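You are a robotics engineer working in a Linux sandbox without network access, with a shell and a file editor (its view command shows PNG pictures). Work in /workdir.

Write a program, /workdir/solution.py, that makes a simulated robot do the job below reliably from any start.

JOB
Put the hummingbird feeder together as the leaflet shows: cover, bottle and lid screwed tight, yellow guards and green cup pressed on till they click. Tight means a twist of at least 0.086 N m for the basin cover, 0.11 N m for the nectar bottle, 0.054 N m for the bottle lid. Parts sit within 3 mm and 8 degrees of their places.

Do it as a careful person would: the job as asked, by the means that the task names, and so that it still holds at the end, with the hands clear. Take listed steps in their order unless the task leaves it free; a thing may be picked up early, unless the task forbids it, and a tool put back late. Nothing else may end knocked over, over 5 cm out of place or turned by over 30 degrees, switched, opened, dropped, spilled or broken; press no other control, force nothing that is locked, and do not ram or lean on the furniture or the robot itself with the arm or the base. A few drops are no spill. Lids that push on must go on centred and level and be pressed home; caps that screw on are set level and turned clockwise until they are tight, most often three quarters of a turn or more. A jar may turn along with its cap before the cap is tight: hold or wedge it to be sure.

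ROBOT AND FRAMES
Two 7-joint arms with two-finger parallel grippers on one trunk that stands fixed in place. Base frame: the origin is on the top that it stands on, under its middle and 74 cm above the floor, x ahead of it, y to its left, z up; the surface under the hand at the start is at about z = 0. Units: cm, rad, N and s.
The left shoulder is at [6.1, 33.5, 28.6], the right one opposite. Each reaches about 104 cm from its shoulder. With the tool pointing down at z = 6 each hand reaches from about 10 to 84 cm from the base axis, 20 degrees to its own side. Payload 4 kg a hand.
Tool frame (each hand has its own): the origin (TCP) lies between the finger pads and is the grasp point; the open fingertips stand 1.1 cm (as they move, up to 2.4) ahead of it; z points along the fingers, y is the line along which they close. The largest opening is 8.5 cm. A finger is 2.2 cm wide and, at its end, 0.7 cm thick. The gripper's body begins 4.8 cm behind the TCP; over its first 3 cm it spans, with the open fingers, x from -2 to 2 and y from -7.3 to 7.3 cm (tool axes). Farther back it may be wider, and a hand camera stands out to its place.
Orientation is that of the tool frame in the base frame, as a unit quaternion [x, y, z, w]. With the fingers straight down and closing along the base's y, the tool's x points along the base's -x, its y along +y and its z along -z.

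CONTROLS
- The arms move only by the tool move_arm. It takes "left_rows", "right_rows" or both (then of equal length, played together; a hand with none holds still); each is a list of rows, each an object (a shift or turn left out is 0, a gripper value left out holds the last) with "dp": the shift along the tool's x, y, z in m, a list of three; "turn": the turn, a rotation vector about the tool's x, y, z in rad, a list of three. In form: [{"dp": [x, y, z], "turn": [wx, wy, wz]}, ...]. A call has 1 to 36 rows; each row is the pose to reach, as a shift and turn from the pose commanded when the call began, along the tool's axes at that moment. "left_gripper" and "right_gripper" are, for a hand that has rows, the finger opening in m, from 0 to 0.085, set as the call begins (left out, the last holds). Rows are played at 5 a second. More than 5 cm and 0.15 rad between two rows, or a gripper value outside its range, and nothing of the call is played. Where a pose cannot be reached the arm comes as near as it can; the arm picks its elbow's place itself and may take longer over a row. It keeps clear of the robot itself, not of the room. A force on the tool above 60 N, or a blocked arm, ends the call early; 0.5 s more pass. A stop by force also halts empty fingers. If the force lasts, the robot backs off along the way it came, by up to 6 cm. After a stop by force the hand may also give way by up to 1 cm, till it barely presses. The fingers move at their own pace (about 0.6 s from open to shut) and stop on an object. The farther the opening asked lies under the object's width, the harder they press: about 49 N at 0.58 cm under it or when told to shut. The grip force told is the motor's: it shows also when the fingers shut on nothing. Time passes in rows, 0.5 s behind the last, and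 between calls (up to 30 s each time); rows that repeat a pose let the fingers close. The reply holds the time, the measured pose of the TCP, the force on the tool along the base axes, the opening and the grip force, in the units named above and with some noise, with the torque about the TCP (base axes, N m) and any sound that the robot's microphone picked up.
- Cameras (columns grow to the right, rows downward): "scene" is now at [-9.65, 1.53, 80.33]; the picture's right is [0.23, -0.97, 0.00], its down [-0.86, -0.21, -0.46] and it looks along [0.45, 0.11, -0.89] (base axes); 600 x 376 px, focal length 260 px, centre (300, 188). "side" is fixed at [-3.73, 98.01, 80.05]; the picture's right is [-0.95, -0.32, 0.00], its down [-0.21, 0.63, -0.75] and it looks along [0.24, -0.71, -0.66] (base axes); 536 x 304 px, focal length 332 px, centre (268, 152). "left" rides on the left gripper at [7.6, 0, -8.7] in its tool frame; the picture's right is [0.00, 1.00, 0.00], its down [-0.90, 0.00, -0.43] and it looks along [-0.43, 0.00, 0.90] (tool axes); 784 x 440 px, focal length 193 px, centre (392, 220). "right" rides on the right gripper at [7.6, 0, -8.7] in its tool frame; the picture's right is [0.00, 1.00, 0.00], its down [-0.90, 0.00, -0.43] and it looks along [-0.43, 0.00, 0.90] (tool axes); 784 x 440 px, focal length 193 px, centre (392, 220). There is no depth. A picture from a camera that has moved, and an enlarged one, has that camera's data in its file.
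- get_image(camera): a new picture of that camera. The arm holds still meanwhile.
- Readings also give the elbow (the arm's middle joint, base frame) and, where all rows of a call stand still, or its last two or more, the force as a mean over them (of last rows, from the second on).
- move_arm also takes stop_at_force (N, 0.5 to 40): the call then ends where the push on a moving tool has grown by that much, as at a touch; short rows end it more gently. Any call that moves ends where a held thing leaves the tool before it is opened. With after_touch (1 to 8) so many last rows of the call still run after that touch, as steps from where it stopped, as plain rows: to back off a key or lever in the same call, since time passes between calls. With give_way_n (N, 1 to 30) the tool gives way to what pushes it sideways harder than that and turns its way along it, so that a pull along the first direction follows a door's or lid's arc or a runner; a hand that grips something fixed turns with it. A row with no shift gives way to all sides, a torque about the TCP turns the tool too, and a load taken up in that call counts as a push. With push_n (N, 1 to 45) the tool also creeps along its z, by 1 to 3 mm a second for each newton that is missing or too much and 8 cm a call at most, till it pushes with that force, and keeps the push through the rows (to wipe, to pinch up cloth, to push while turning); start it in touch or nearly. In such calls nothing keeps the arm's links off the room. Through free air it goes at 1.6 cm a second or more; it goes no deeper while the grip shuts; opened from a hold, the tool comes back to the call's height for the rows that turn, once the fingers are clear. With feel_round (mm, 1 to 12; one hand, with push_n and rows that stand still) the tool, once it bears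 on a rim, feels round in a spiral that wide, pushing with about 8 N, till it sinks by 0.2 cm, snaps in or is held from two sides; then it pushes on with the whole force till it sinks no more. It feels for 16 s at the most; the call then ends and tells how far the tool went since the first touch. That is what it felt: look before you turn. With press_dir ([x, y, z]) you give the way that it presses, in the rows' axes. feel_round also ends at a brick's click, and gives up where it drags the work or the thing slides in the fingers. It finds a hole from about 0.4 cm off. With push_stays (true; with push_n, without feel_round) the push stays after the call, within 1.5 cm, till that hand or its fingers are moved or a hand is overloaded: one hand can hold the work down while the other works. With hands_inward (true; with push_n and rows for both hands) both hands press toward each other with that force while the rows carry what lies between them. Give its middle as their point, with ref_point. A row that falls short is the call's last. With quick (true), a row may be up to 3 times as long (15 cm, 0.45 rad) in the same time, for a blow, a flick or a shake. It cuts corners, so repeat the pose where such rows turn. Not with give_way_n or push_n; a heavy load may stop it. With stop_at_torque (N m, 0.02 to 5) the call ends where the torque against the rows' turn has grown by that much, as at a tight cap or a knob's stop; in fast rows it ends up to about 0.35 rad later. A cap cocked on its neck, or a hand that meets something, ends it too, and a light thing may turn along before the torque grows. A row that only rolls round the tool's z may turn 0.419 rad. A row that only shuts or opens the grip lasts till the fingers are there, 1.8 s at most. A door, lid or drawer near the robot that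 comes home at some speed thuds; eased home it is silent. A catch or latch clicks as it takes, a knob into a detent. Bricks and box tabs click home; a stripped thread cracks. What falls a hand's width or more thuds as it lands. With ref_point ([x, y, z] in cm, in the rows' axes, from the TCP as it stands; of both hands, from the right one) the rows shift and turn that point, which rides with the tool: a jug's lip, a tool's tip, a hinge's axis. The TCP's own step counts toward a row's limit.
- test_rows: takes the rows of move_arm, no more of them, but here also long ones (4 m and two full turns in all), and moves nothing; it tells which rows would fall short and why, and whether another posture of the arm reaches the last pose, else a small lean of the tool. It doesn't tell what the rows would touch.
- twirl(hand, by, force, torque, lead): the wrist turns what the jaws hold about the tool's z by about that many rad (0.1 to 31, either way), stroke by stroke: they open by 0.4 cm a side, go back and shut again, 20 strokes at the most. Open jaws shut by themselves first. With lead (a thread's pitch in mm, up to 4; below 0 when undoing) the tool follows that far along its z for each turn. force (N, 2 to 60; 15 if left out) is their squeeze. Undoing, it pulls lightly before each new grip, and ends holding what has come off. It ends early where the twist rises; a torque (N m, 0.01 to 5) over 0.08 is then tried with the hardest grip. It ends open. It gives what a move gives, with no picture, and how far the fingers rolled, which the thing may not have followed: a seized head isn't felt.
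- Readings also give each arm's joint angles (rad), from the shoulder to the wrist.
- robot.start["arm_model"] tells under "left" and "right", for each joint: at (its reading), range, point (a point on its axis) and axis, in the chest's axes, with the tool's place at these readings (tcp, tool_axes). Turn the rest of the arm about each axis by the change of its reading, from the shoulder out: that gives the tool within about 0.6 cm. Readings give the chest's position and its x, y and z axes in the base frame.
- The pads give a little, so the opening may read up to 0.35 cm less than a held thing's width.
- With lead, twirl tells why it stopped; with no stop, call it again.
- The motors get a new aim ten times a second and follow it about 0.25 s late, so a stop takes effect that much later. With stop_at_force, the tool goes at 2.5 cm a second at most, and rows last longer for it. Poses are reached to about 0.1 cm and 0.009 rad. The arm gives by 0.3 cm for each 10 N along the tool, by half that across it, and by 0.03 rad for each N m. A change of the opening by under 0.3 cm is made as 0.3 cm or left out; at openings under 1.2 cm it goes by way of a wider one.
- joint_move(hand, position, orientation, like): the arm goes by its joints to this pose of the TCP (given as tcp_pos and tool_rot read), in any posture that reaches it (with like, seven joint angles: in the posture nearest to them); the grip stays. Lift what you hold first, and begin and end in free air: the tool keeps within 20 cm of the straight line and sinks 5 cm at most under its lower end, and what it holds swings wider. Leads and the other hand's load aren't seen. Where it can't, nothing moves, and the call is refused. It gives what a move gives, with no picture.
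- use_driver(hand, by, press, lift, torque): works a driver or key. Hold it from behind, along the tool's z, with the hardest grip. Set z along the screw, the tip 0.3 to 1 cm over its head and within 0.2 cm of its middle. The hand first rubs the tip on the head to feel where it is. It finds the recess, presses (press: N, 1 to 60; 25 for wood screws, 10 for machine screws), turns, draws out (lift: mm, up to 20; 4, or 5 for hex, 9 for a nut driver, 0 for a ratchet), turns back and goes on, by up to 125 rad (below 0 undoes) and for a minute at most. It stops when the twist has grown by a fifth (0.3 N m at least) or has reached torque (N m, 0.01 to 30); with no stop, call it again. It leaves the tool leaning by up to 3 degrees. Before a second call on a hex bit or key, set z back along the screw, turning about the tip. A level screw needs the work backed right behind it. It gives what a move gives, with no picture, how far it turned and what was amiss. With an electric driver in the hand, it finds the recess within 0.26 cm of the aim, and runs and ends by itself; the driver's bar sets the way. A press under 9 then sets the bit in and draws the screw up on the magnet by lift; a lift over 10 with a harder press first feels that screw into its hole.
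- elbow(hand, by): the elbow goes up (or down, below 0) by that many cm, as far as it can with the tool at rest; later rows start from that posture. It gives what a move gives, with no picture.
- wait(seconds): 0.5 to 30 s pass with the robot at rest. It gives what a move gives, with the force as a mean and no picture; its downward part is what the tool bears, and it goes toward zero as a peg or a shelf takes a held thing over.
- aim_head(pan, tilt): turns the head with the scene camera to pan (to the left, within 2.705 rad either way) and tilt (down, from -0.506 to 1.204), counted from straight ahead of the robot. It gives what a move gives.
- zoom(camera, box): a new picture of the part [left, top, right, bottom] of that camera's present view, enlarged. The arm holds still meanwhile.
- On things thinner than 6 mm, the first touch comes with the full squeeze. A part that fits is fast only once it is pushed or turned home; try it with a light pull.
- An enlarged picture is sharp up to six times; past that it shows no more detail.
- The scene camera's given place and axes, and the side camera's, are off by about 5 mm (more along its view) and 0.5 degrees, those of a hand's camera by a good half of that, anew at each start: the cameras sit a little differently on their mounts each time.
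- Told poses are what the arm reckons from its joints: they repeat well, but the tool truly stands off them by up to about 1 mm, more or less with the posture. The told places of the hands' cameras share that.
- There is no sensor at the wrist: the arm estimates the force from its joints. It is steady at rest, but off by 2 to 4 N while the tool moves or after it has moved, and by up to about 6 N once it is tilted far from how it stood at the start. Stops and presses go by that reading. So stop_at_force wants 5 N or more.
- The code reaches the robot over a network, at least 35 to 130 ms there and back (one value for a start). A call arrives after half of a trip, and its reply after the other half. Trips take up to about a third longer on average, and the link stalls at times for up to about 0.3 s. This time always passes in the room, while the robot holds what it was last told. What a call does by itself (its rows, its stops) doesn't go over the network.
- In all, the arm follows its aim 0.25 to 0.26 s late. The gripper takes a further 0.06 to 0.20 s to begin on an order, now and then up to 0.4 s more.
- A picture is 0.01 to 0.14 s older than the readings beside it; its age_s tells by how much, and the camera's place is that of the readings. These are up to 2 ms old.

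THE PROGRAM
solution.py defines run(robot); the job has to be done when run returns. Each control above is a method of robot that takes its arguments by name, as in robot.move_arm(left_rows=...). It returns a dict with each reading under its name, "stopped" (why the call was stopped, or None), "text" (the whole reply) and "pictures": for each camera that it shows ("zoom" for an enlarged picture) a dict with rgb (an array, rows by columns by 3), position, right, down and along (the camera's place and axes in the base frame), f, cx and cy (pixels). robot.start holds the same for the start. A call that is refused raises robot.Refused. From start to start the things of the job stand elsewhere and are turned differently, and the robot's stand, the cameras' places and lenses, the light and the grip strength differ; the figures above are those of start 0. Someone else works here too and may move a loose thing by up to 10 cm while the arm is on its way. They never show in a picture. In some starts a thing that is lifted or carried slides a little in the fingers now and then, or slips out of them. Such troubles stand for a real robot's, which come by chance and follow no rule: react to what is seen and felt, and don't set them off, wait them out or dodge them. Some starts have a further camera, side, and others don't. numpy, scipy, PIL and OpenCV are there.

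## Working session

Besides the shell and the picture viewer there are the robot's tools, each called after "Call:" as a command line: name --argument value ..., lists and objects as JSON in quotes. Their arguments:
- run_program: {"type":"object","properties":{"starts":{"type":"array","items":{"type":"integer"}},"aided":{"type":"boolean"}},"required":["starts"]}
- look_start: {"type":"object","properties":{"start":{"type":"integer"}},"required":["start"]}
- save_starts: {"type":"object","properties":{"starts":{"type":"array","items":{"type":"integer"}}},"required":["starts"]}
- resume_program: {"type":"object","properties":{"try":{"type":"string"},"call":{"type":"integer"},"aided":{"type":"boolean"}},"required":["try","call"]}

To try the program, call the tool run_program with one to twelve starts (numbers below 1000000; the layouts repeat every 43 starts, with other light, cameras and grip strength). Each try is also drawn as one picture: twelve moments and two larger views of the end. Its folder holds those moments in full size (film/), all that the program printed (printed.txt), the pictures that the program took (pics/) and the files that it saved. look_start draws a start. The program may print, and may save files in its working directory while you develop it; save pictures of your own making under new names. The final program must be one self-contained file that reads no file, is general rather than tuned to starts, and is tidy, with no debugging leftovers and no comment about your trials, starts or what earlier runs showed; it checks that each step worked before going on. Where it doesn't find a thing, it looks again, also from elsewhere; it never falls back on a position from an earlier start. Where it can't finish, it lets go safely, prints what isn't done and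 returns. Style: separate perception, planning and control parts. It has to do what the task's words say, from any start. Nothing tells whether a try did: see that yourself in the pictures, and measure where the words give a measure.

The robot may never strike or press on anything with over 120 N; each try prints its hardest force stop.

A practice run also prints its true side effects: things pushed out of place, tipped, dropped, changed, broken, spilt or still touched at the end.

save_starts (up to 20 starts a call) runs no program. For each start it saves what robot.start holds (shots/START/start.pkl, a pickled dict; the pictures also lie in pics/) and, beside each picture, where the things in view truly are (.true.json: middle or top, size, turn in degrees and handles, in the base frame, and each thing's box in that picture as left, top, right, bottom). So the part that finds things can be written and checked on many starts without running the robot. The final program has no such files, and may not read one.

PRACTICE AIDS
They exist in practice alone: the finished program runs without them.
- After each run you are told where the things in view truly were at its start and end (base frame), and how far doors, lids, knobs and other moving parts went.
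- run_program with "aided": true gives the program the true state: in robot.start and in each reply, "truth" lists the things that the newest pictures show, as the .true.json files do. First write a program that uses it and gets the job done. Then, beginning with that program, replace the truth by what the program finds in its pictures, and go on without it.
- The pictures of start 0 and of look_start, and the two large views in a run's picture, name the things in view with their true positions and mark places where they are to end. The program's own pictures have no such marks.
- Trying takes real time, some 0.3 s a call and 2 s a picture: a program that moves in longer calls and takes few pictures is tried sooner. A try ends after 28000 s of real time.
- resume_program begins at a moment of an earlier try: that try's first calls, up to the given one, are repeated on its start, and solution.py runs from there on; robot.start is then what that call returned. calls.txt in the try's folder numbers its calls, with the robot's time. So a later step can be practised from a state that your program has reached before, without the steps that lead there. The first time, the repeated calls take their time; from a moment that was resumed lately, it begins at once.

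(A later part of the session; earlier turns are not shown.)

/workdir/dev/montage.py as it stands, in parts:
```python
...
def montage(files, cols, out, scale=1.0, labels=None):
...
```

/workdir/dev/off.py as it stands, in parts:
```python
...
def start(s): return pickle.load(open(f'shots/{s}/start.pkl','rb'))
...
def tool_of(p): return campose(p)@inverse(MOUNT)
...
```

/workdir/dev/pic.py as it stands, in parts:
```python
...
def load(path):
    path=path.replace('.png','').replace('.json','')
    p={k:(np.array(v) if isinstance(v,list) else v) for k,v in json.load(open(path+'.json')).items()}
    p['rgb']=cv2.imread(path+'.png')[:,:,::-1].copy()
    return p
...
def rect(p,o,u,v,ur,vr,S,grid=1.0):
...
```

```bash
cd /workdir && cat src/40_kin.py src/45_planner.py; cat dev/build.sh; cat dev/x_base.py
```

```text
# ======================================================================================
# Planning: arm kinematics
# ======================================================================================

def spin(axis, angles):
    """Rotation matrices about one axis for a vector of angles."""
    k = np.cross(np.eye(3), axis)
    return np.eye(3) + np.sin(angles)[:, None, None] * k + (1 - np.cos(angles))[:, None, None] * (k @ k)


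class Kinematics:
    """Forward and inverse kinematics of one arm, for many postures at once."""

    def __init__(self, model, chest):
        self.limits = np.array(model["range"])
        self.axes, self.points = np.zeros((7, 3)), np.zeros((7, 3))
        undo = chest
        for i, reading in enumerate(model["at"]):
            self.axes[i] = unit(undo[:3, :3] @ model["axis"][i])
            self.points[i] = apply(undo, np.array([model["point"][i]]))[0]
            undo = shift(*self.points[i]) @ turn(*(-reading * self.axes[i])) @ shift(*-self.points[i]) @ undo
        tool = shift(*model["tcp"])
        tool[:3, :3] = Rotation.from_matrix(np.transpose(model["tool_axes"])).as_matrix()
        self.tool = undo @ tool
        self.signs = np.sign(self.axes.sum(axis=1))
        self.shoulder = np.append(self.points[0, :2], self.points[1, 2])
        self.upper, self.fore, self.hand = np.diff([*self.points[[1, 3, 5], 2], self.tool[2, 3]])

    def forward(self, q):
        """Tool poses, and the points and axes of the joints, for postures q (n x 7)."""
        q = np.atleast_2d(q)
        rot, move = np.tile(np.eye(3), (len(q), 1, 1)), np.zeros((len(q), 3))
        points, axes = [], []
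        for i in range(7):
            points.append(rot @ self.points[i] + move)
            axes.append(rot @ self.axes[i])
            rot = rot @ spin(self.axes[i], q[:, i])
            move = points[-1] - rot @ self.points[i]
        carried = np.tile(np.eye(4), (len(q), 1, 1))
        carried[:, :3, :3], carried[:, :3, 3] = rot, move
        return carried @ self.tool, np.stack(points, 1), np.stack(axes, 1)

    def seed(self, poses, swivel):
        """Closed-form postures of an arm without link offsets; swivel is the third joint."""
        y, z = np.eye(3)[1:]
        wrist = poses[:, :3, 3] - self.hand * poses[:, :3, 2] - self.shoulder
        cosine = (norm(wrist) ** 2 - self.upper ** 2 - self.fore ** 2) / (2 * self.upper * self.fore)
        q4 = np.arccos(np.clip(cosine, -0.95, 0.985))
        q3 = np.broadcast_to(swivel, q4.shape)
        out = self.fore * np.sin(q4)
        side = np.clip(out * np.sin(q3) / np.maximum(norm(wrist[:, :2]), 1e-6), -1, 1)
        q1 = azimuth(wrist) - np.arcsin(side)
        q2 = (np.arctan2(norm(wrist[:, :2]) * np.sqrt(1 - side ** 2), wrist[:, 2])
              - np.arctan2(out * np.cos(q3), self.upper + self.fore * np.cos(q4)))
        forearm = spin(z, q1) @ spin(y, q2) @ spin(z, q3) @ spin(y, q4)
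        rest = np.swapaxes(forearm, 1, 2) @ poses[:, :3, :3] @ self.tool[:3, :3].T
        q5 = azimuth(rest[:, :, 2])
        bend = np.where(np.abs(q5) > 0.6 * np.pi, -1, 1)
        q5 = np.where(bend < 0, wrap(q5 + np.pi), q5)
        q6 = bend * np.arccos(np.clip(rest[:, 2, 2], -1, 1))
        q7 = azimuth((np.swapaxes(spin(z, q5) @ spin(y, q6), 1, 2) @ rest)[:, :, 0])
        return wrap(np.stack([q1, q2, q3, q4, q5, q6, q7], 1) * self.signs)

    def refine(self, q, poses, rounds=5):
        """Postures near q that reach the poses with the third joint kept, and whether they do."""
        q = np.array(q, float)
        for left in range(rounds, -1, -1):
            tools, points, axes = self.forward(q)
            slew = rotation_vector(poses[:, :3, :3] @ np.swapaxes(tools[:, :3, :3], 1, 2))
            error = np.hstack([poses[:, :3, 3] - tools[:, :3, 3], 30 * slew])
            if not left:
                return q, norm(error) < 0.15
            jac = np.concatenate([np.cross(axes, tools[:, None, :3, 3] - points), 30 * axes], 2)
            jac[:, 2] = 0
            step = jac @ np.linalg.solve(np.swapaxes(jac, 1, 2) @ jac + 0.3 * np.eye(6), error[..., None])
            q += np.clip(step[..., 0], -0.3, 0.3)

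    def slack(self, q):
        """How far the postures are from the nearest joint limit."""
        return np.minimum(q - self.limits[:, 0], self.limits[:, 1] - q).min(axis=-1)


# ======================================================================================
# Planning: grasps, places and routes
# ======================================================================================

LINK_RADIUS = 5.0
# The trunk as capsules: foot, plate, pole and head.
TRUNK = [((0, 0, 0), (0, 0, 2), 5.0), ((-9, 0, 9.5), (4.5, 0, 9.5), 3.6), ((0, 0, 11), (-10, 0, 78), 1.8),
         ((-10, 0, 80), (-10, 0, 81), 8.0)]
# Joint angles, signs aside, with which an arm stands folded above its base, and its turn inward.
PARK = np.array([0.0, 0.05, 0.0, 0.4, 0.0, 1.95, 0.0])
PARK_TURN = {"left": 0.0, "right": 0.75}
SWIVELS = (0.0, -0.6, 0.6)
LEANS = np.radians([0, 15, -15, 30, -30, 45, -45, 55, -55, 65, -65])


@dataclass
class Move:
    """A way to take a thing. The grasp is the tool's pose in the thing's frame; goal is the
    pose in which to set it down, or None if it can go straight onto the feeder."""
    hand: str
    grasp: np.ndarray
    cost: float
    goal: np.ndarray = None


def opening_for(kind):
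    """The opening with which the fingers pass over a part."""
    return 4.9 if kind is SEAL else kind.grip[2] + float(np.clip(0.3 * kind.grip[2], 0.85, 1.4))


def grasp_pose(point, floor, width, yaw, lean):
    """The tool pose whose pads hold the point and stay above the floor."""
    height, sine, cosine = point[2] - floor, abs(np.sin(lean)), np.cos(lean)
    aside = min(PAD_HALF_WIDTH, (height + 0.4 * sine) / (sine + cosine)) if lean else PAD_HALF_WIDTH
    depth = min((height - (aside - 0.2) * sine) / cosine, 1.9)
    pose = pointing_down(point, yaw, lean)
    return pose @ shift(x=-np.sign(lean) * (PAD_HALF_WIDTH - aside), z=depth - tip_reach(width))


def grasps(thing, scene):
    """All ways to hold a thing, as tool poses."""
    kind = thing.kind
    radius, height, width, floor = kind.grip
    if not thing.upright:
        stations = (9.7, 8.2, 6.3) if kind is BOTTLE else (min(height, kind.height / 2),)
        yaws = azimuth(thing.pose[:3, 2]) + np.array([0, np.pi])
        holds = [(thing.place + s * thing.pose[:3, 2], yaw) for s in stations for yaw in yaws]
        floor = 0.15
    else:
        yaws = np.arange(24) * np.pi / 12
        if kind is FLOWER:
            yaws = yaws[::4]
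        elif kind is RING:
            yaws = yaws[np.abs(wrap(yaws, np.pi / 2)) > 0.4]
        yaws = yaws + yaw_of(thing.pose)
        if kind is SEAL and thing.place[2] > 1 and scene.loose(BLOCK):
            yaws = yaw_of(scene.loose(BLOCK)[0].pose) + np.array([-0.5, 0.5]) * np.pi
        holds = [(thing.place + height * UP + radius * heading(yaw + side * np.pi / 2), yaw)
                 for yaw in yaws for side in ((-1, 1) if radius else (1,))]
        floor = max(thing.place[2] + floor, 0.1)
    return np.array([grasp_pose(point, floor, width, yaw, lean) for point, yaw in holds for lean in LEANS])


def lean_of(tools):
    return np.arccos(np.clip(-tools[..., 2, 2], -1, 1))


def backed_off(tools, rise):
    """Tool poses raised along the way by which they are approached."""
    way = UP - tools[..., :3, 2]
    raised = tools.copy()
    raised[..., :3, 3] += rise * way / way[..., 2:]
    return raised


def hover_height(thing):
    """How far above its grasp the hand waits for a last look at a thing."""
    return 4.5 if thing.upright else 7.0


class Planner:
    """Chooses among poses by reach and by room. It reads the arms' postures but moves nothing."""

    def __init__(self, scene, arms):
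        self.scene, self.arms = scene, arms
        self.site_hands = HANDS

    def park_posture(self, hand):
        return self.arms[hand].kinematics.signs * (PARK + np.eye(7)[0] * PARK_TURN[hand])

    def arm_capsules(self, hand):
        kinematics = self.arms[hand].kinematics
        tool, joints, _ = kinematics.forward(self.arms[hand].joints)
        chain = [kinematics.shoulder * (1, 1, 0), kinematics.shoulder, joints[0, 3], joints[0, 5],
                 apply(tool[0], np.array([[0, 0, -8.0]]))[0]]
        hand_body = (chain[-1], chain[-1], 10.0)
        return [(a, b, LINK_RADIUS) for a, b in zip(chain, chain[1:])] + [hand_body]

    def gaps(self, hand, q, opening, load=None, target=None):
        """For each posture, the least room around the arm and how far it leaves the known area.

        load: points of what the hand holds, in the tool frame.
        target: the thing that it takes or sets down, so that fingers and load may be on the table.
        """
        kinematics = self.arms[hand].kinematics
        tools, joints, _ = kinematics.forward(q)
        front = finger_spheres(opening)
        if load is not None:
            front = np.vstack([front, np.pad(load, ((0, 0), (0, 1)))])
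        local = np.vstack([front, hand_spheres(opening)])
        along = np.linspace(0, 1, 6)[:, None]
        links = [joints[:, None, a] * (1 - along) + joints[:, None, b] * along for a, b in ((1, 3), (3, 5))]
        centres = np.concatenate([apply(tools, local[:, :3]), links[0][:, 2:], links[1][:, 1:]], axis=1)
        radii = np.append(local[:, 3], np.full(9, LINK_RADIUS))
        is_front = np.arange(len(radii)) < len(front)

        room = self.scene.leaflet_distance(centres) - 1.5
        for a, b, radius in TRUNK + self.arm_capsules(HANDS[hand == "left"]):
            room = np.minimum(room, segment_distance(centres, np.array(a), np.array(b)) - radius - 0.8)
        base = segment_distance(centres[:, :len(local)], kinematics.shoulder * (1, 1, 0), kinematics.shoulder + 8 * UP)
        room[:, :len(local)] = np.minimum(room[:, :len(local)], base - LINK_RADIUS - 0.8)
        on_table = is_front & (centres[..., 2] - radii > -0.15) & (target is not None)
        room = np.minimum(room, np.where(on_table, np.inf, centres[..., 2]))
        for thing in self.scene.obstacles():
            near = norm(centres - thing.middle) - radii < thing.kind.radius + thing.kind.height / 2 + 4
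            near &= ~(is_front & (thing is target or target is not None and {thing.kind, target.kind} == {SEAL, BLOCK}))
            room[near] = np.minimum(room[near], thing.distance(centres[near]))
        return (room - radii).min(axis=1), (self.scene.outside(centres) + radii).max(axis=1)

    def assess(self, hand, stages, opening, load=None, target=None, least=0.15):
        """Postures and costs for candidates that each pass through several tool poses.

        stages: stacks of poses, one for each stage; the postures are those of the first.
        """
        kinematics = self.arms[hand].kinematics
        postures, costs = np.zeros((len(stages[0]), 7)), np.full(len(stages[0]), np.inf)
        for swivel in SWIVELS:
            wrist = stages[0][:, :3, 3] - kinematics.hand * stages[0][:, :3, 2] - kinematics.shoulder
            chosen = np.flatnonzero((costs > 3 * abs(swivel)) & (np.abs(norm(wrist) - 48) < 27))
            if not len(chosen):
                continue
            q, first, cost = kinematics.seed(stages[0][chosen], swivel), None, np.zeros(len(chosen))
            for poses in stages:
                q, reached = kinematics.refine(q, poses[chosen])
                room, outside = self.gaps(hand, q, opening, load, target)
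                slack = kinematics.slack(q)
                strain = (0.8 * np.maximum(2.5 - room, 0) + 0.4 * np.maximum(outside - 5, 0)
                          + 5 * np.maximum(0.3 - slack, 0) + 4 * np.maximum(0.35 - np.abs(q[:, 5]), 0))
                cost = np.maximum(cost, np.where(reached & (slack > 0.07) & (room > least), strain, np.inf))
                first = q if first is None else first
            better = cost + 3 * abs(swivel) < costs[chosen]
            postures[chosen[better]], costs[chosen[better]] = first[better], cost[better] + 3 * abs(swivel)
        return postures, costs

    def effort(self, hand, postures):
        """A small cost for how far the joints have to go."""
        return 0.35 * np.abs(postures - self.arms[hand].joints).max(axis=-1)

    def takes(self, thing, hands, upright_tool=False):
        """The feasible ways to take a thing, best first."""
        tools = grasps(thing, self.scene)
        if upright_tool:
            tools = tools[lean_of(tools) < 0.01]
        moves = []
        for hand in hands:
            stages = [backed_off(tools, share * hover_height(thing)) for share in (1, 0.4, 0)]
            postures, costs = self.assess(hand, stages, opening_for(thing.kind), target=thing)
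            costs += self.effort(hand, postures) + 1.5 * lean_of(tools)
            moves += [Move(hand, inverse(thing.pose) @ tools[i], costs[i]) for i in np.flatnonzero(np.isfinite(costs))]
        return sorted(moves, key=lambda move: move.cost)

    def floor_room(self, spots, ignored):
        """The distance from spots on the table to the nearest thing, and to the nearest fixture."""
        things = [t.floor_distance(spots) for t in self.scene.obstacles() if t not in ignored]
        fixtures = [norm((spots - s)[:, :2]) - LINK_RADIUS for s in self.scene.shoulders]
        fixtures += [norm(spots) - 7.5, self.scene.leaflet_distance(spots)]
        return np.min(things, axis=0), np.min(fixtures, axis=0)

    def spots(self, inset):
        cells = np.arange(-100, 100, 2.0)
        spots = np.stack([*np.meshgrid(cells, cells), np.zeros((len(cells),) * 2)], -1).reshape(-1, 3)
        return spots[self.scene.outside(spots) < -inset]

    def reach(self, hand, spots):
        return norm((spots - self.arms[hand].kinematics.shoulder)[..., :2])

    def sites(self, basin):
        """Places at which to build the feeder, best first."""
        spots = np.vstack([basin.place * (1, 1, 0), self.spots(5)])
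        moved = np.arange(len(spots)) > 0
        room, fixed_room = self.floor_room(spots, [basin] + self.scene.loose(RING))
        works = {hand: np.abs(self.reach(hand, spots) - 46.5) < 16.5 for hand in HANDS}
        cost = 1.5 * moved + 0.8 * np.maximum(12 - room, 0) + 0.4 * np.maximum(15 - fixed_room, 0)
        cost += 0.01 * norm(spots - basin.place)
        for thing in self.scene.things:
            if thing.kind not in (BASIN, BLOCK, BOTTLE, MOAT):
                handy = np.any([works[hand] & (abs(self.reach(hand, thing.place) - 48) < 22 + thing.kind.grip[0])
                                for hand in HANDS], axis=0)
                cost += (3.0 if thing.kind is SEAL else 1.0) * ~handy
        fits = (room > 9.3) & (fixed_room > 11.5) & (works["left"] | works["right"])
        fits &= ~moved | (self.floor_room(spots, [basin])[0] > 8)
        return spots[fits][np.argsort(cost[fits])]

    def settle_on_site(self, site):
        self.site_hands = [hand for hand in HANDS if abs(self.reach(hand, site) - 46.5) < 18]

    def set_downs(self, thing, move, attitude, spots=None, most=300):
        """Moves that set a thing down in an attitude, turned any way, at handy spots; best first."""
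        kind, kinematics = thing.kind, self.arms[move.hand].kinematics
        lying = tilt_of(attitude) > 0.3
        spot_costs = 0.0
        if spots is None:
            extent = np.hypot(kind.radius, kind.height / 2) if lying else kind.radius
            spots = self.spots(extent)
            room = np.minimum(*self.floor_room(spots, [thing])) - extent
            if lying:
                handy = np.min([np.abs(self.reach(hand, spots) - 48) for hand in HANDS], axis=0) - 8
            else:
                handy = np.min([np.abs(self.reach(hand, spots) - 47) for hand in self.site_hands], axis=0) - 17
            spot_costs = 0.6 * np.maximum(6 - room, 0) + np.maximum(handy, 0) + 0.02 * norm(spots - thing.middle)
            spots, spot_costs = spots[room > 1.2], spot_costs[room > 1.2]
        centred = shift(*-(attitude[:3, 2] * kind.height / 2 + attitude[:3, 3]) * (1, 1, 0)) @ attitude
        goals = np.array([turn(z=yaw) @ centred for yaw in np.arange(12) * np.pi / 6])[None].repeat(len(spots), 0)
        goals[..., :3, 3] += spots[:, None]
        costs = (np.zeros((12, len(spots))) + spot_costs).T.ravel()
        goals = goals.reshape(-1, 4, 4)
        tools = goals @ move.grasp
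        wrist = tools[:, :3, 3] - kinematics.hand * tools[:, :3, 2]
        usable = (self.reach(move.hand, wrist) > 24) & (norm(wrist - kinematics.shoulder) < 70)
        usable = np.flatnonzero(usable & (self.scene.outside(wrist) < 8))
        chosen = usable[np.argsort(costs[usable], kind="stable")[:2 * most]]
        chosen = chosen[::max(1, len(chosen) // most)]
        if not len(chosen):
            return []
        stages = [backed_off(tools[chosen], rise) for rise in (5, 0)]
        _, strain = self.assess(move.hand, stages, opening_for(kind), target=thing)
        total = move.cost + strain + costs[chosen] + 1.5 * lean_of(tools[chosen])
        return [Move(move.hand, move.grasp, total[i], goals[chosen[i]])
                for i in np.argsort(total) if np.isfinite(total[i])]

    def shifts(self, thing, stand_up):
        """Moves that stand a thing up, or that set it down elsewhere as it lies; best first."""
        takes = self.takes(thing, HANDS)
        attitude = np.eye(4) if stand_up or thing.upright else thing.pose
        if stand_up:
            takes = sorted((move for move in takes if lean_of(move.grasp) < np.radians(76)),
                           key=lambda move: move.cost + 3 * lean_of(move.grasp) - 0.4 * move.grasp[2, 3])
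        moves = []
        for hand in HANDS:
            for move in [move for move in takes if move.hand == hand][:3]:
                moves += self.set_downs(thing, move, attitude)[:1 if stand_up else 4]
        return sorted(moves, key=lambda move: move.cost + stand_up * (2 * lean_of(move.grasp) - 0.4 * move.grasp[2, 3]))

    def next_move(self, thing, depth=3):
        """The first move of the shortest chain that ends with the thing upright under an upright
        tool of a hand that works at the site, or None."""
        for steps in range(depth):
            move = self.chain(thing, steps)
            if move:
                return move
        return None

    def chain(self, thing, steps):
        if not steps:
            return next(iter(self.takes(thing, self.site_hands, upright_tool=True)), None) if thing.upright else None
        now = thing.pose
        for move in self.shifts(thing, stand_up=not thing.upright and steps == 1)[:6]:
            thing.pose = move.goal
            leads_on = self.chain(thing, steps - 1)
            thing.pose = now
            if leads_on:
                return move
        return None

    def route(self, hand, goal, opening, load=None):
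        """Postures by which an arm gets from where it is to the goal posture, or None."""
        kinematics, start = self.arms[hand].kinematics, self.arms[hand].joints
        ends = np.array([start, goal])
        room, outside = self.gaps(hand, ends, opening, load)
        tools = kinematics.forward(ends)[0]
        inward = unit((kinematics.shoulder - tools[:, :3, 3]) * (1, 1, 0))
        options = [[]]
        for rise, back in ((3, 0), (7, 0), (13, 0), (22, 0), (7, 10), (15, 10), (25, 15), (35, 10)):
            raised = tools.copy()
            raised[:, :3, 3] += rise * UP + back * inward
            vias, reached = kinematics.refine(ends, raised, rounds=8)
            vias = list(vias[reached & (kinematics.slack(vias) > 0.03)])
            options += [[via] for via in vias] + [vias] * (len(vias) == 2)
        park = self.park_posture(hand)
        options += [vias[:1] + [np.append(start[0], park[1:]), np.append(goal[0], park[1:])] + vias[1:]
                    for vias in options if len(vias) == 2]
        best, best_cost = None, np.inf
        for number, vias in enumerate(options):
            if 0.15 * number > best_cost:
                break
            corners = [start, *vias, goal]
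            path = np.vstack([np.linspace(a, b, 3 + int(np.abs(b - a).max() / 0.04))
                              for a, b in zip(corners, corners[1:])])
            path_room, path_outside = self.gaps(hand, path, opening, load)
            from_ends = np.abs(path[:, None] - ends).max(axis=2)
            needed = np.minimum(2.0, (room - 0.25 + 4 * from_ends).min(axis=1))
            cost = 0.15 * number + max(path_outside.max() - max(outside.max(), 6), 0)
            if np.all(path_room > needed) and cost < best_cost:
                best, best_cost = corners[1:], cost
        return best


#!/bin/bash
cd /workdir; cat src/*.py > solution.py; cp solution.py dev/sol.py
if [ -n "$1" ]; then printf '\n\n' >> solution.py; cat "$@" >> solution.py; fi
python3 -m py_compile solution.py
import numpy as np, pickle
from scipy.spatial.transform import Rotation as Rot
def unit(v):
    v=np.asarray(v,float); return v/np.linalg.norm(v,axis=-1,keepdims=True)
def down(yaw, tilt=0.0):
    """tool z down; camera side (tool x) points along yaw; tilt>0 leans the fingers away from camera side"""
    x=np.array([np.cos(yaw),np.sin(yaw),0]); z=np.array([0,0,-1.0]); y=np.cross(z,x)
    R=np.column_stack([x,y,z])
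    return R@Rot.from_rotvec([0,-tilt,0]).as_matrix()
class B:
    def __init__(s,robot): s.r=robot; s.last=robot.start; s.log=[]
    def call(s,name,**k):
        r=getattr(s.r,name)(**k); s.last={**s.last,**r}; return r
    def pose(s,h): return np.array(s.last[h+'_tcp_pos']), Rot.from_quat(s.last[h+'_tool_rot']).as_matrix()
    def move(s,h,p,R=None,step=4.0,grip=None,hold=0,**k):
        while True:
            p0,R0=s.pose(h)
            if R is None: R=R0
            d=R0.T@(np.asarray(p)-p0); w=Rot.from_matrix(R0.T@R).as_rotvec()
            n=max(1,int(np.ceil(max(np.linalg.norm(d)/step,np.linalg.norm(w)/0.13))))
            rows=[{'dp':list(d*i/n/100),'turn':list(w*i/n)} for i in range(1,min(n,36-hold)+1)]
            rows+=[rows[-1]]*hold
            a={h+'_rows':rows}
            if grip is not None: a[h+'_gripper']=grip/100
            r=s.call('move_arm',**a,**k)
            if r['stopped'] and 'as was asked' not in r['stopped']: print('STOP',r['stopped'])
            if n<=36-hold or r['stopped']: return r
    def grip(s,h,w,n=4):
        return s.call('move_arm',**{h+'_rows':[{}]*n,h+'_gripper':w/100})
    def pic(s,cam): 
        return s.call('get_image',camera=cam)['pictures'][cam]
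    def campose(s,h):
        p,R=s.pose(h); c=p+R@[7.6,0,-8.7]
        return dict(position=c,right=R@[0,1,0],down=R@[-.9026,0,-.4305],along=R@[-.4305,0,.9026],f=193,cx=392,cy=220)
    def zoom(s,h,pt,size,cam=None):
        c=cam or s.campose(h); d=np.asarray(pt)-c['position']; z=d@c['along']
        u=c['cx']+c['f']*d@c['right']/z; v=c['cy']+c['f']*d@c['down']/z; r=c['f']*size/2/z
        W,H=2*c['cx'],2*c['cy']
        box=[int(max(0,u-r)),int(max(0,v-r)),int(min(W,u+r)),int(min(H,v+r))]
        return s.call('zoom',camera=h,box=box)['pictures']['zoom']
    def things(s,name): return [t for t in s.last.get('truth',[]) if t['name']==name]
def lookpose(pt,yaw,elev,dist,px=110):
    """tool pose so that camera sees pt at row px, from azimuth yaw and elevation elev"""
    off=np.arctan((220-px)/193.0)-np.arctan2(.4305,.9026)
    tilt=(np.pi/2-elev)+off
    R=down(yaw,tilt)
    c=np.asarray(pt)+dist*np.array([np.cos(yaw)*np.cos(elev),np.sin(yaw)*np.cos(elev),np.sin(elev)])
    return c-R@[7.6,0,-8.7],R
def ext(w): return 2.4-(5.715-np.sqrt(5.715**2-(w/2-0.55)**2))
def frame(z,x):
    z=unit(z); x=unit(np.asarray(x,float)-z*(z@np.asarray(x,float))); return np.column_stack([x,np.cross(z,x),z])
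def jm(b,h,p,R,like=None):
    k={} if like is None else {'like':list(like)}
    return b.call('joint_move',hand=h,position=[float(v) for v in p],orientation=list(Rot.from_matrix(R).as_quat()),**k)
def st(b,h,tag=''):
    l=b.last; print(tag,'t',l['t'],'p',l[h+'_tcp_pos'],'F',l[h+'_ft_force'],'T',l[h+'_torque'],'w',l[h+'_grip_width'],'g',l[h+'_grasp_force'],l['stopped'])
def tr(b,*names):
    for t in b.last.get('truth',[]):
        if t['name'] in names: print('   truth',{k:v for k,v in t.items() if k not in('size','box')})
def extra(r):
    skip=('t:','left_','right_','chest','head')
    print('   ',' | '.join(l for l in r['text'].split('\n') if not l.startswith(skip)))
def find(b,h,name,near=None):
    b.pic(h); c=b.things(name)
    if near is not None: c.sort(key=lambda t:np.linalg.norm(np.array(t['centre'][:2])-np.array(near)[:2]))
    return np.array(c[0]['centre'])*[1,1,0], c[0]
def tr(b,*names):
    print('    ',' ; '.join('%s %s y%s t%s z%s'%(t['name'].split()[-1],t['centre'],t['yaw'],t['tilt'],t['foot_top_z'])+''.join(' %s=%s'%(k,v) for k,v in t.items() if k not in('name','centre','yaw','tilt','foot_top_z','size','box')) for t in b.last.get('truth',[]) if t['name'] in names))
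def st(b,h,tag=''):
    l=b.last; print(tag,'t',l['t'],'p',l[h+'_tcp_pos'],'F',l[h+'_ft_force'],'T',l[h+'_torque'],'w',l[h+'_grip_width'],'g',l[h+'_grasp_force'],'j7',l[h+'_joint angles'][6])
def extra(r):
    skip=('t:','left_','right_','chest','head','left joints allow','right joints allow')
    s=' | '.join(l for l in r['text'].split('\n') if not l.startswith(skip))
    if s: print('    >>',s)
def settle(b,h,P,R,tol=0.03):
    b.move(h,P,R,step=1)
    for i in range(10):
        p,R1=b.pose(h); e=R1.T@(P-p); w=Rot.from_matrix(R1.T@R).as_rotvec()
        if np.hypot(*(e[:2]+np.cross(w,[0,0,2])[:2]))<tol and abs(e[2])<0.08: return i
        b.call('move_arm',**{h+'_rows':[{'dp':list((0.5*e+0.25*(1-j/4)*np.array([np.cos(j*2.1+i),np.sin(j*2.1+i),0]))/100),'turn':list(w/2)} for j in range(5)]})
    return 99
```

```bash
cd /workdir && ls runs | tail -5 && ls runs/041_start0 && tail -5 runs/041_start0/calls.txt | cut -c1-400 && python3 -c "
import pickle
s=pickle.load(open('shots/0/start.pkl','rb'))
for k,v in s.items():
    if k in('pictures','arm_model','text'): print(k, list(v.keys()) if isinstance(v,dict) else '')
    else: print(k,v)
print({k:(v if k!='rgb' else v.shape) for k,v in s['pictures']['left'].items()})
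print(s['arm_model']['left'])
"; cat dev/off.py; cat dev/t_plan.py; nproc
```

```text
038_start0
039_start0
040_start0
041_start0
042_start0
calls.txt
film
film.png
pics
printed.txt
solution.py
364 555.0 s get_image
365 557.0 s move_arm
366 558.0 s move_arm
367 558.1 s zoom
368 558.1 s get_image
stopped None
text 
t 0.0
left_tcp_pos [44.57, 11.32, 25.82]
left_tool_rot [0.001, 1.0, 0.0, -0.001]
left_ft_force [0.0, 0.0, 0.0]
left_torque [0.0, 0.0, 0.0]
left_grip_width 8.51
left_grasp_force 0.1
left_joint angles [0.134, 0.419, -0.548, 1.559, 0.225, 1.23, 2.423]
left_elbow [22.68, 31.4, 67.21]
right_tcp_pos [50.21, -41.26, 32.86]
right_tool_rot [0.001, 1.0, 0.0, 0.001]
right_ft_force [0.0, 0.0, 0.0]
right_torque [0.0, 0.0, 0.0]
right_grip_width 8.51
right_grasp_force 0.0
right_joint angles [0.517, 0.487, 1.152, 1.407, -0.443, 1.525, -2.534]
right_elbow [24.0, -23.79, 65.49]
chest position [-0.0, -0.0, 28.58]
chest axes [[1.0, -0.0004, 0.0], [0.0004, 1.0, 0.0], [0.0, 0.0, 1.0]]
head pan, tilt [0.236, 1.093]
pictures ['scene', 'right', 'left', 'side']
arm_model ['left', 'right']
{'position': array([36.85, 11.4 , 34.48]), 'right': array([5.e-04, 1.e+00, 1.e-04]), 'down': array([ 9.034e-01, -5.000e-04,  4.287e-01]), 'along': array([ 4.287e-01, -2.000e-04, -9.035e-01]), 'f': 193.0, 'cx': 392.0, 'cy': 220.0, 'age_s': 0.052, 'rgb': (440, 784, 3)}
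{'at': [0.13439, 0.41818, -0.54751, 1.55788, 0.22532, 1.23046, 2.42322], 'range': [[-3.05433, 3.05433], [-2.19911, 2.19911], [-3.05433, 3.05433], [0.03491, 2.53073], [-3.05433, 3.05433], [-2.04204, 2.04204], [-3.05433, 3.05433]], 'point': [[6.0, 33.0, -12.83], [6.07, 33.53, 0.0], [14.63, 33.02, 19.23], [22.72, 31.38, 38.59], [37.12, 17.93, 31.74], [44.61, 11.34, 28.19], [44.57, 11.33, 11.45]], 'axis': [[0.0, 0.0, -1.0], [0.1339, 0.991, 0.0], [0.4025, -0.0544, 0.9138], [0.5858, 0.7824, -0.2114], [0.7086, -0.6211, -0.3349], [0.6589, 0.7522, -0.0009], [-0.0015, 0.0002, -1.0]], 'slides': [False, False, False, False, False, False, False], 'tcp': [44.55, 11.33, -2.76], 'tool_axes': [[-1.0, 0.001, 0.0015], [0.001, 1.0, 0.0002], [-0.0015, 0.0002, -1.0]]}
import sys,time,json,glob,pickle; sys.path.insert(0,'dev')
from sol import *; from pic import load; from layouts import truth; from montage import montage
def pose_of(r,h):
    T=shift(*r[h+'_tcp_pos']); T[:3,:3]=Rotation.from_quat(r[h+'_tool_rot']).as_matrix(); return T
def campose(p):
    T=shift(*p['position']); T[:3,:3]=Rotation.from_matrix(np.column_stack([p['right'],p['down'],p['along']])).as_matrix(); return T
def start(s): return pickle.load(open(f'shots/{s}/start.pkl','rb'))
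MOUNT=np.mean([inverse(pose_of(start(s),h))@campose(start(s)['pictures'][h]) for s in range(10) for h in HANDS],0)
def tool_of(p): return campose(p)@inverse(MOUNT)
def overlay(view,items,scale=1,gamma=0.7):
    im=np.uint8(255*(view.rgb[:,:,::-1]/255)**gamma).copy()
    im=cv2.resize(im,None,fx=scale,fy=scale,interpolation=cv2.INTER_CUBIC)
    for layers,pose in items:
        for tone,pieces in layers:
            P,N,s=view.outline(pieces,pose)
            for p in view.project(P): cv2.circle(im,tuple(np.int32(((p+.5)*scale-.5)*8)),6,(255,255,0),-1,shift=3)
    return im
import sys; sys.path.insert(0,'dev')
from off import *
from types import SimpleNamespace as NS
NAMES={k.name:k for k in KINDS}
def true_thing(t,rng=None):
    k=NAMES[t['name']]; c=np.array(t['centre']); yaw=np.radians(t['yaw'])
    if t['tilt']>45 and k in(BOTTLE,MOAT):
        a=yaw+np.pi if k is MOAT else rng.uniform(0,6.28); tilt,h=k.rests[0]
        return Thing(k,standing(c,a,h)@shift(x=-k.height/2*np.sin(tilt))@turn(y=tilt))
    return Thing(k,standing(c,yaw+(np.pi/4 if k is RING else 0),t['foot_top_z'][0]))
def world(s,seed=0):
    st=start(s); rng=np.random.default_rng(seed+s)
    arms={h:NS(kinematics=Kinematics(st['arm_model'][h],shift(*st['chest position'])),joints=None) for h in HANDS}
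    sc=Scene([arms[h].kinematics.shoulder for h in HANDS]); pl=Planner(sc,arms)
    for h in HANDS: arms[h].joints=pl.park_posture(h)
    T=truth(s); sc.things=[true_thing(t,rng) for t in T if t['name'] in NAMES]
    L=[t for t in T if t['name']=='leaflet']
    sc.leaflet=standing(L[0]['centre'],np.radians(L[0]['yaw']+90))@shift(x=-9.65) if L else find_leaflet(View(st['pictures']['scene']),95)
    sc.outline_area(); return sc,pl,arms
if __name__=='__main__':
  for s in map(int,sys.argv[1:]) if sys.argv[1:] else range(43):
    sc,pl,arms=world(s); basin=sc.loose(BASIN)[0]; t0=time.time()
    sites=pl.sites(basin)
    if not len(sites): print(s,'NO SITE'); continue
    site=sites[0]; pl.settle_on_site(site); out='%d site %s %s %s room %.1f|'%(s,site[:2].round(),'moved' if norm(site-basin.place)>.1 else '',''.join(h[0] for h in pl.site_hands),pl.floor_room(site[None],[basin]+sc.loose(RING))[0][0])
    basin.pose=standing(site); sc.mounted=[basin]
    for k in (RING,COVER,FLOWER,GUARD,SEAL,BOTTLE,LID,MOAT):
        for t in sc.loose(k):
            txt=''
            for i in range(4):
                m=pl.next_move(t)
                if m is None: txt+='FAIL%s'%t.middle[:2].round(); break
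                if m.goal is None:
                    if m.cost>3.5: txt+='c%.0f'%m.cost
                    break
                txt+='%s%d>%d(%.0f)'%(m.hand[0],np.degrees(lean_of(t.pose@m.grasp))+.5,np.degrees(lean_of(m.goal@m.grasp))+.5,m.cost); t.pose=m.goal
            if txt: out+=' '+k.name.split()[-1]+':'+txt
            t.pose=standing(site,0,k.seat); sc.mounted.append(t)
    print(out,'%.0fs'%(time.time()-t0),flush=True)
2
```

View /workdir/start0/pics/000_scene.png

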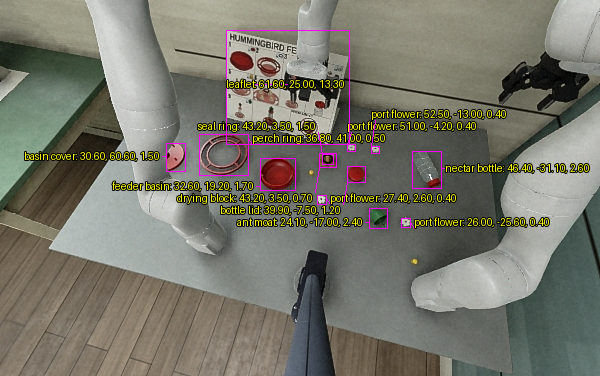

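```bash
cd /workdir && ls dev && for r in 035 039 041; do echo "== $r"; sed -n '/^def run/,$p' runs/${r}_start0/solution.py; done
```

```text
build.sh
bundle.py
e_body.py
e_kin.py
e_pos.py
e_seal.py
e_top.py
e_top2.py
last.sh
layouts.py
montage.py
off.py
per.py
pic.py
sol.py
t_detect.py
t_leaf.py
t_plan.py
x_base.py
== 035
def run(robot):
    b=B(robot); h='left'; o='right'
    C=np.array([32.855,18.241,0]); RC=down(np.radians(225)); dz=1.93
    n=settle(b,h,C+RC@[DX,DY,0]+[0,0,Z+dz],RC,0.03); print('trial',DX,DY,'settled in',n); b.zoom(h,C+[0,0,5.5],6)
    b.call('move_arm',left_rows=[{'dp':[0,0,0.002]},{'dp':[0,0,0.004]}]); b.pic(h); tr(b,'seal ring'); st(b,h,'touch')
    b.call('move_arm',left_rows=[{'dp':[0,0,0.0007*k]} for k in range(1,5)],left_gripper=0.0345); b.pic(h); tr(b,'seal ring'); st(b,h,'ease')
    r=b.call('move_arm',left_rows=[{}]*3,push_n=8,feel_round=2); st(b,h,'feel'); extra(r); b.zoom(h,C+[0,0,5.5],6); b.pic(h); tr(b,'seal ring','basin cover')
    b.grip(h,4.5); b.pic(h); tr(b,'seal ring')
== 039
def run(robot):
    b=B(robot); s=robot.start; chest=shift(*s['chest position']); K={h:Kinematics(s['arm_model'][h],chest) for h in HANDS}
    def jq(h,q):
        T=K[h].forward(q)[0][0]
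        return b.call('joint_move',hand=h,position=list(T[:3,3]),orientation=list(Rotation.from_matrix(T[:3,:3]).as_quat()),like=list(q))
    def jt(h,T,sw=0.):
        q,ok=K[h].refine(K[h].seed(T[None],sw),T[None]); assert ok[0]; print('q',q[0].round(2)); jq(h,q[0])
    def mv(h,T,**k): return b.move(h,T[:3,3],T[:3,:3],**k)
    h='right'
    def screw(name,w,seq):
        for n,a in seq:
            if b.last['right_joint angles'][6]-a<-2.7:
                b.grip(h,w+1.2); b.call('move_arm',right_rows=[{'turn':[0,0,-0.3*k]} for k in range(1,16)]); b.grip(h,w-0.6,5)
            r=b.call('move_arm',right_rows=[{}]*2+[{'turn':[0,0,a*k/8]} for k in range(1,9)],push_n=n); st(b,h,'push%d'%n); extra(r); b.pic(h); tr(b,name,'feeder basin')
    screw('nectar bottle',5.2,[(10,1.0)]*8+[(20,0.5),(30,0.5),(42,0.5)])
    b.grip(h,7); p,R=b.pose(h); b.move(h,p+[0,0,8]); b.zoom(h,p-[0,0,6],18)
    b.move(h,[36,0,26]); jt(h,pointing_down([39.9,-7.5,12],3.3)); c,t=find(b,h,'bottle lid'); b.move(h,c+[0,0,7]); c,t=find(b,h,'bottle lid'); b.move(h,c+[0,0,0.25+ext(6)],step=1); b.grip(h,5.4,5); st(b,h,'lid'); b.move(h,c+[0,0,23]); c2,t=find(b,h,'bottle lid'); e=c2-b.pose(h)[0]*[1,1,0]; print(e)
    b.move(h,[32.9,18.1,22]); C,t=find(b,h,'nectar bottle'); b.move(h,C-e+[0,0,20.3]); b.zoom(h,C+[0,0,15],14); tr(b,'bottle lid','nectar bottle')
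    b.move(h,C-e+[0,0,17.5],step=0.2,stop_at_force=5); st(b,h,'down'); b.pic(h); tr(b,'bottle lid','nectar bottle')
    screw('bottle lid',6,[(10,1.0)]*8+[(15,0.5),(20,0.5),(30,0.5)])
    b.grip(h,7.5); p,R=b.pose(h); b.move(h,p+[0,0,8]); b.zoom(h,p-[0,0,4],14)
== 041
def run(robot):
    b=B(robot); s=robot.start; chest=shift(*s['chest position']); K={h:Kinematics(s['arm_model'][h],chest) for h in HANDS}
    def jq(h,q):
        T=K[h].forward(q)[0][0]
        return b.call('joint_move',hand=h,position=list(T[:3,3]),orientation=list(Rotation.from_matrix(T[:3,:3]).as_quat()),like=list(q))
    def jt(h,T,sw=0.):
        q,ok=K[h].refine(K[h].seed(T[None],sw),T[None]); assert ok[0]; print('q',q[0].round(2)); jq(h,q[0])
    def mv(h,T,**k): return b.move(h,T[:3,3],T[:3,:3],**k)
    h='right'; C=np.array([33.3,18.6,0]); c,t=find(b,h,'ant moat'); b.move(h,b.pose(h)[0]+[0,0,8])
    jt(h,pointing_down(c+[0,0,13],3.3)); c,t=find(b,h,'ant moat'); b.zoom(h,c+[0,0,3],10); b.move(h,c+[0,0,3.9],step=1.5); b.grip(h,0,5); st(b,h,'top'); b.move(h,c+[0,0,26]); c2,t=find(b,h,'ant moat'); e=c2-b.pose(h)[0]*[1,1,0]; print(e)
    b.move(h,[33,5,27]); b.move(h,C+[0,0,25]); C,t=find(b,h,'bottle lid'); b.zoom(h,C+[0,0,19],10); b.move(h,C-e+[0,0,22.6]); b.zoom(h,C+[0,0,19],10)
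    b.move(h,C-e+[0,0,20.5],step=0.2,stop_at_force=5); st(b,h,'down'); b.pic(h); tr(b,'ant moat','bottle lid')
    for n in (10,20,30):
        r=b.call('move_arm',right_rows=[{}]*5,push_n=n); st(b,h,'push%d'%n); extra(r); b.pic(h); tr(b,'ant moat','bottle lid')
    b.grip(h,6.5); b.move(h,b.pose(h)[0]+[0,0,8]); b.zoom(h,C+[0,0,19],12); b.pic(h); tr(b,'ant moat','bottle lid')
```

```bash
cd /workdir && cat runs/041_start0/printed.txt | tail -40 | cut -c1-260; sed -n '/^def run/,$p' runs/011_start0/solution.py; sed -n '/^def run/,$p' runs/012_start0/solution.py
```

```text
q [ 0.24  0.54  0.    1.75 -0.    0.85  3.06]
top t 541.0 p [49.94, -21.91, 4.03] F [0.5, 0.2, 0.8] T [0.06, 0.04, 0.21] w 4.97 g 48.3 j7 2.747
[0.05 0.07 0.  ]
down t 550.0 p [33.21, 18.42, 21.37] F [0.8, 1.4, 3.4] T [-0.13, 0.15, 0.12] w 4.97 g 48.7 j7 2.007
     lid [33.2, 18.5, 17.0] y-130.0 t0 z[15.8, 18.2] ; moat [33.2, 18.5, 20.6] y-175.0 t0 z[17.3, 23.9]
push10 t 551.6 p [33.25, 18.45, 21.34] F [0.2, 1.4, 10.1] T [-0.21, 0.16, 0.11] w 4.97 g 49.2 j7 2.005
     lid [33.2, 18.5, 17.0] y-130.0 t0 z[15.8, 18.2] ; moat [33.2, 18.5, 20.6] y-175.0 t1 z[17.3, 23.9]
push20 t 553.3 p [33.23, 18.45, 21.22] F [0.9, -0.4, 19.9] T [-0.34, 0.2, 0.22] w 4.97 g 48.7 j7 2.002
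    >> heard: snap
     lid [33.2, 18.5, 17.0] y-130.0 t0 z[15.8, 18.2] ; moat [33.2, 18.5, 20.5] y-175.0 t0 z[17.2, 23.7]
push30 t 554.9 p [33.28, 18.57, 21.13] F [-1.6, -3.6, 29.6] T [-0.14, 0.03, 0.11] w 4.92 g 48.8 j7 2.002
     lid [33.2, 18.6, 17.0] y-130.0 t0 z[15.8, 18.2] ; moat [33.2, 18.6, 20.5] y-175.0 t0 z[17.2, 23.8]
     lid [33.2, 18.5, 17.0] y-130.0 t0 z[15.8, 18.2] ; moat [33.2, 18.5, 20.5] y-175.0 t0 z[17.2, 23.7]
def run(robot):
    b=B(robot); h='left'; o='right'
    C,t=find(b,o,'basin cover')
    p,R=b.pose(h); b.move(h,C+[0,0,12]); 
    for tq in (0.03,0.06,0.12,0.25):
        r=b.call('move_arm',left_rows=[{'turn':[0,0,-0.08*k]} for k in range(1,11)],stop_at_torque=tq); print(tq,r['stopped'],r['left_torque'])
    for i in range(2): r=b.call('wait',seconds=1); print(r['left_torque'],r['left_ft_force'])
    b.move(h,C+[0,0,6.5],step=2); b.grip(h,0,6); st(b,h)
    for n,tq in ((10,0.15),(10,0.3),(20,0.3),(30,0.3),(30,0.5),(40,1.0)):
        r=b.call('move_arm',left_rows=[{}]*3+[{'turn':[0,0,0.03*k]} for k in range(1,16)],push_n=n,stop_at_torque=tq); st(b,h,'push%d tq%.2f'%(n,tq)); extra(r)
        b.zoom(o,C+[0,0,3],20); b.pic(o); tr(b,'basin cover','feeder basin')
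def run(robot):
    b=B(robot); h='left'; o='right'
    b.grip(h,3.8); p,R=b.pose(h); b.move(h,p+[0,0,10])
    C,t=find(b,h,'basin cover'); cy=t['yaw']
    ports=[C+4.3*np.array([np.cos(a),np.sin(a),0]) for a in np.radians(cy+90*np.arange(4))]
    # flower on port 0, off by 0.15
    def pick(name,near,w,tip,yaw=None):
        b.move(h,[near[0],near[1],12],grip=w+1.4); c,t=find(b,h,name,near)
        if yaw is None: yaw=180+(t['yaw']-180+30)%60-30
        R=down(np.radians(yaw)); b.move(h,c+[0,0,6],R); c,t=find(b,h,name,c)
        b.move(h,c+[0,0,tip+ext(w)],R,step=1); b.grip(h,w-0.6,5); b.move(h,c+[0,0,12],R); st(b,h,'got '+name)
        c2,t=find(b,h,name,c); p,_=b.pose(h); return c2-p*[1,1,0]
    def near(name,p):
        c,t=find(b,h,name,p); print('    ',name,np.round(c-p,2)[:2],t['foot_top_z'],t['tilt'],t['yaw'], 'cover',b.things('basin cover')[0]['centre'] if b.things('basin cover') else None)
    for k,nr,off in ((0,[27.4,2.6],0.0),(2,[51,-4.2],0.25)):
        e=pick('port flower',nr,2.7,0.1); print('inhand',np.round(e,2))
        P=ports[k]+[0,off,0]-e; z0=ext(2.7)+0.1
        b.move(h,P+[0,0,12]); b.move(h,P+[0,0,z0+5.8]); b.zoom(h,ports[k]+[0,0,5.5],7); b.zoom(o,ports[k]+[0,0,5.5],7)
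        r=b.move(h,P+[0,0,z0+3.9],step=0.2,stop_at_force=5); st(b,h,'down'); extra(r); near('port flower',ports[k])
        if off:
            r=b.call('move_arm',left_rows=[{}]*3,push_n=8,feel_round=4); st(b,h,'feel'); extra(r); near('port flower',ports[k])
        b.grip(h,3.4); p,_=b.pose(h); b.move(h,p+[0,0,6]); near('port flower',ports[k])
    for k,nr,off in ((0,[27.3,7.9],0.0),(2,[22.5,6.1],0.2)):
        e=pick('bee guard',nr,1.5,0.3,180); print('inhand',np.round(e,2))
        P=ports[k]+[0,off,0]-e; z0=ext(1.5)+0.3
        b.move(h,P+[0,0,12]); b.move(h,P+[0,0,z0+5.8]); b.zoom(h,ports[k]+[0,0,5.5],7); b.zoom(o,ports[k]+[0,0,5.5],7)
        r=b.move(h,P+[0,0,z0+4.0],step=0.2,stop_at_force=5); st(b,h,'down'); extra(r); near('bee guard',ports[k])
        for n in (10,20,30):
            r=b.call('move_arm',left_rows=[{}]*5,push_n=n); st(b,h,'push%d'%n); extra(r); near('bee guard',ports[k])
        b.grip(h,2.3); p,_=b.pose(h); b.move(h,p+[0,0,6]); near('bee guard',ports[k])
    b.zoom(h,C+[0,0,4],14)
```

```bash
cd /workdir && ls runs/035_start0/pics runs/018_start0/pics | grep png | tr '\n' ' '; cat runs/035_start0/printed.txt | cut -c1-250; cat dev/pic.py dev/montage.py dev/layouts.py
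```

```text
174_left.png 177_left.png 191_left.png 193_left.png 197_left.png 203_zoom.png 205_zoom.png 206_left.png 210_left.png 202_zoom.png 204_left.png 206_left.png 208_zoom.png 209_left.png 211_left.png trial -0.1 -0.06 settled in 0
     ring [33.0, 18.2, 5.6] y-44.0 t2 z[5.3, 5.9]
touch t 264.9 p [33.03, 18.24, 7.31] F [-0.2, -1.2, 2.5] T [-0.04, -0.04, 0.0] w 3.15 g 1.8 j7 1.171
     ring [33.0, 18.2, 5.4] y-42.0 t7 z[4.9, 5.9]
ease t 266.9 p [33.0, 18.25, 7.02] F [-0.9, -2.0, 3.2] T [0.09, -0.02, -0.06] w 4.0 g 30.3 j7 1.164
feel t 270.7 p [32.94, 18.29, 6.04] F [-0.8, -0.5, 2.0] T [0.01, -0.19, 0.06] w 4.0 g 30.7 j7 1.129
    >> the left tool went since the first touch: [-0.05, 0.04, -0.94] | stopped in row 3 (left hand): it sank and bears again, or is held from two sides; the commanded pose is now the measured one
     ring [32.9, 18.2, 4.4] y-42.0 t9 z[3.8, 5.0] ; cover [32.9, 18.2, 4.0] y179.0 t0 z[2.6, 5.5]
     ring [32.9, 18.2, 4.0] y-41.0 t0 z[3.8, 4.2]
import json, cv2, numpy as np
def load(path):
    path=path.replace('.png','').replace('.json','')
    p={k:(np.array(v) if isinstance(v,list) else v) for k,v in json.load(open(path+'.json')).items()}
    p['rgb']=cv2.imread(path+'.png')[:,:,::-1].copy()
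    return p
def proj(p,X):
    d=np.asarray(X,float)-p['position']; z=d@p['along']
    return np.stack([p['cx']+p['f']*(d@p['right'])/z, p['cy']+p['f']*(d@p['down'])/z],-1)
def rect(p,o,u,v,ur,vr,S,grid=1.0):
    a=np.arange(ur[0],ur[1],1/S); b=np.arange(vr[1],vr[0],-1/S)
    X=np.array(o)+a[None,:,None]*np.array(u)+b[:,None,None]*np.array(v)
    m=proj(p,X).astype(np.float32)-0.5
    im=cv2.remap(p['rgb'],m[...,0],m[...,1],cv2.INTER_CUBIC)[:,:,::-1].copy()
    im=(255*(im/255.)**0.75).astype(np.uint8)
    ov=im.copy()
    for g in np.arange(np.ceil(ur[0]/grid)*grid,ur[1],grid):
        x=int(round((g-ur[0])*S)); cv2.line(ov,(x,0),(x,im.shape[0]),(255,255,0),1); cv2.putText(im,'%g'%g,(x+1,im.shape[0]-3),0,0.4,(255,0,0),1)
    for g in np.arange(np.ceil(vr[0]/grid)*grid,vr[1],grid):
        y=int(round((vr[1]-g)*S)); cv2.line(ov,(0,y),(im.shape[1],y),(255,255,0),1); cv2.putText(im,'%g'%g,(1,y-2),0,0.4,(255,0,0),1)
    return cv2.addWeighted(im,0.75,ov,0.25,0)
import sys, cv2, numpy as np
def montage(files, cols, out, scale=1.0, labels=None):
    ims=[cv2.imread(f) if isinstance(f,str) else f for f in files]
    ims=[cv2.resize(i,None,fx=scale,fy=scale,interpolation=cv2.INTER_AREA if scale<1 else cv2.INTER_CUBIC) for i in ims]
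    h=max(i.shape[0] for i in ims); w=max(i.shape[1] for i in ims)
    rows=(len(ims)+cols-1)//cols
    M=np.zeros((rows*h,cols*w,3),np.uint8)
    for k,i in enumerate(ims):
        r,c=divmod(k,cols); M[r*h:r*h+i.shape[0],c*w:c*w+i.shape[1]]=i
        lab = labels[k] if labels else (files[k].split('/')[-1] if isinstance(files[k],str) else str(k))
        cv2.putText(M,str(lab),(c*w+3,r*h+14),cv2.FONT_HERSHEY_SIMPLEX,0.5,(0,255,255),1)
    cv2.imwrite(out,M)
if __name__=='__main__':
    montage(sys.argv[4:],int(sys.argv[2]),sys.argv[1],float(sys.argv[3]))
import json,glob,pickle,numpy as np,cv2,sys
sys.path.insert(0,'dev')
from montage import montage
def truth(s):
    things=[]
    for f in glob.glob(f'shots/{s}/pics/*.true.json'):
        for t in json.load(open(f))['things']:
            if not any(u['name']==t['name'] and np.allclose(u['centre'],t['centre'],atol=0.2) for u in things): things.append(t)
    return things
if __name__=='__main__':
    ims=[]
    col={'feeder basin':(0,0,255),'perch ring':(0,0,160),'basin cover':(80,80,255),'port flower':(255,255,255),'bee guard':(0,255,255),'seal ring':(0,0,0),'nectar bottle':(255,200,100),'bottle lid':(200,0,255),'ant moat':(0,200,0),'drying block':(50,120,180),'leaflet':(220,220,220)}
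    S=2.2
    for s in range(43):
        im=np.full((260,330,3),90,np.uint8)
        P=lambda x,y:(int(165-y*S),int(235-x*S))
        for t in truth(s):
            c=t['centre']; 
            if t['name']=='leaflet':
                a=np.radians(t['yaw']); u=np.array([np.cos(a),np.sin(a)]); v=np.array([-u[1],u[0]])
                pts=[np.array(c[:2])+i*u*t['size'][0]/2+j*v*t['size'][1]/2 for i,j in((1,1),(1,-1),(-1,-1),(-1,1))]
                cv2.polylines(im,[np.array([P(*p) for p in pts])],True,col['leaflet'],1)
            else:
                r=t['size'][0]/2 if t['name']!='nectar bottle' else 6
                cv2.circle(im,P(*c[:2]),max(2,int(r*S)),col.get(t['name'],(255,0,255)),-1 if t['name'] not in('perch ring','nectar bottle') else 2)
        for y in (33,0,-33): cv2.circle(im,P(6 if y else 0,y),int(5*S),(160,160,160),1)
        ims.append(im)
        print(s,len(truth(s)),[ (t['name'],t['centre'],t['tilt']) for t in truth(s) if t['name'] in('feeder basin','basin cover','perch ring')], sorted(set(t['name'] for t in truth(s))-set(col)))
    montage(ims,6,'view/m.png',1.0,labels=list(range(43)))
```

```bash
cd /workdir && cat > /tmp/seal.py <<'E'
import sys; sys.path.insert(0,'dev')
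from off import *; from pic import rect
ims=[]
for f in ['runs/035_start0/pics/202_zoom','runs/018_start0/pics/203_zoom','runs/018_start0/pics/193_left','runs/018_start0/pics/191_left']:
    p=load(f); T=tool_of(p); print(T[:3,3].round(2))
    ims.append(rect(p,T[:3,3]+1.53*T[:3,2],T[:3,1],-T[:3,0],(-3.5,3.5),(-3.5,3.5),60))
montage(ims,4,'view/m.png')
E
python3 /tmp/seal.py
```

```text
[32.99 18.36  7.67]
[32.75 18.29  7.57]
[43.21  3.47  7.02]
[43.15  3.53 11.92]
```

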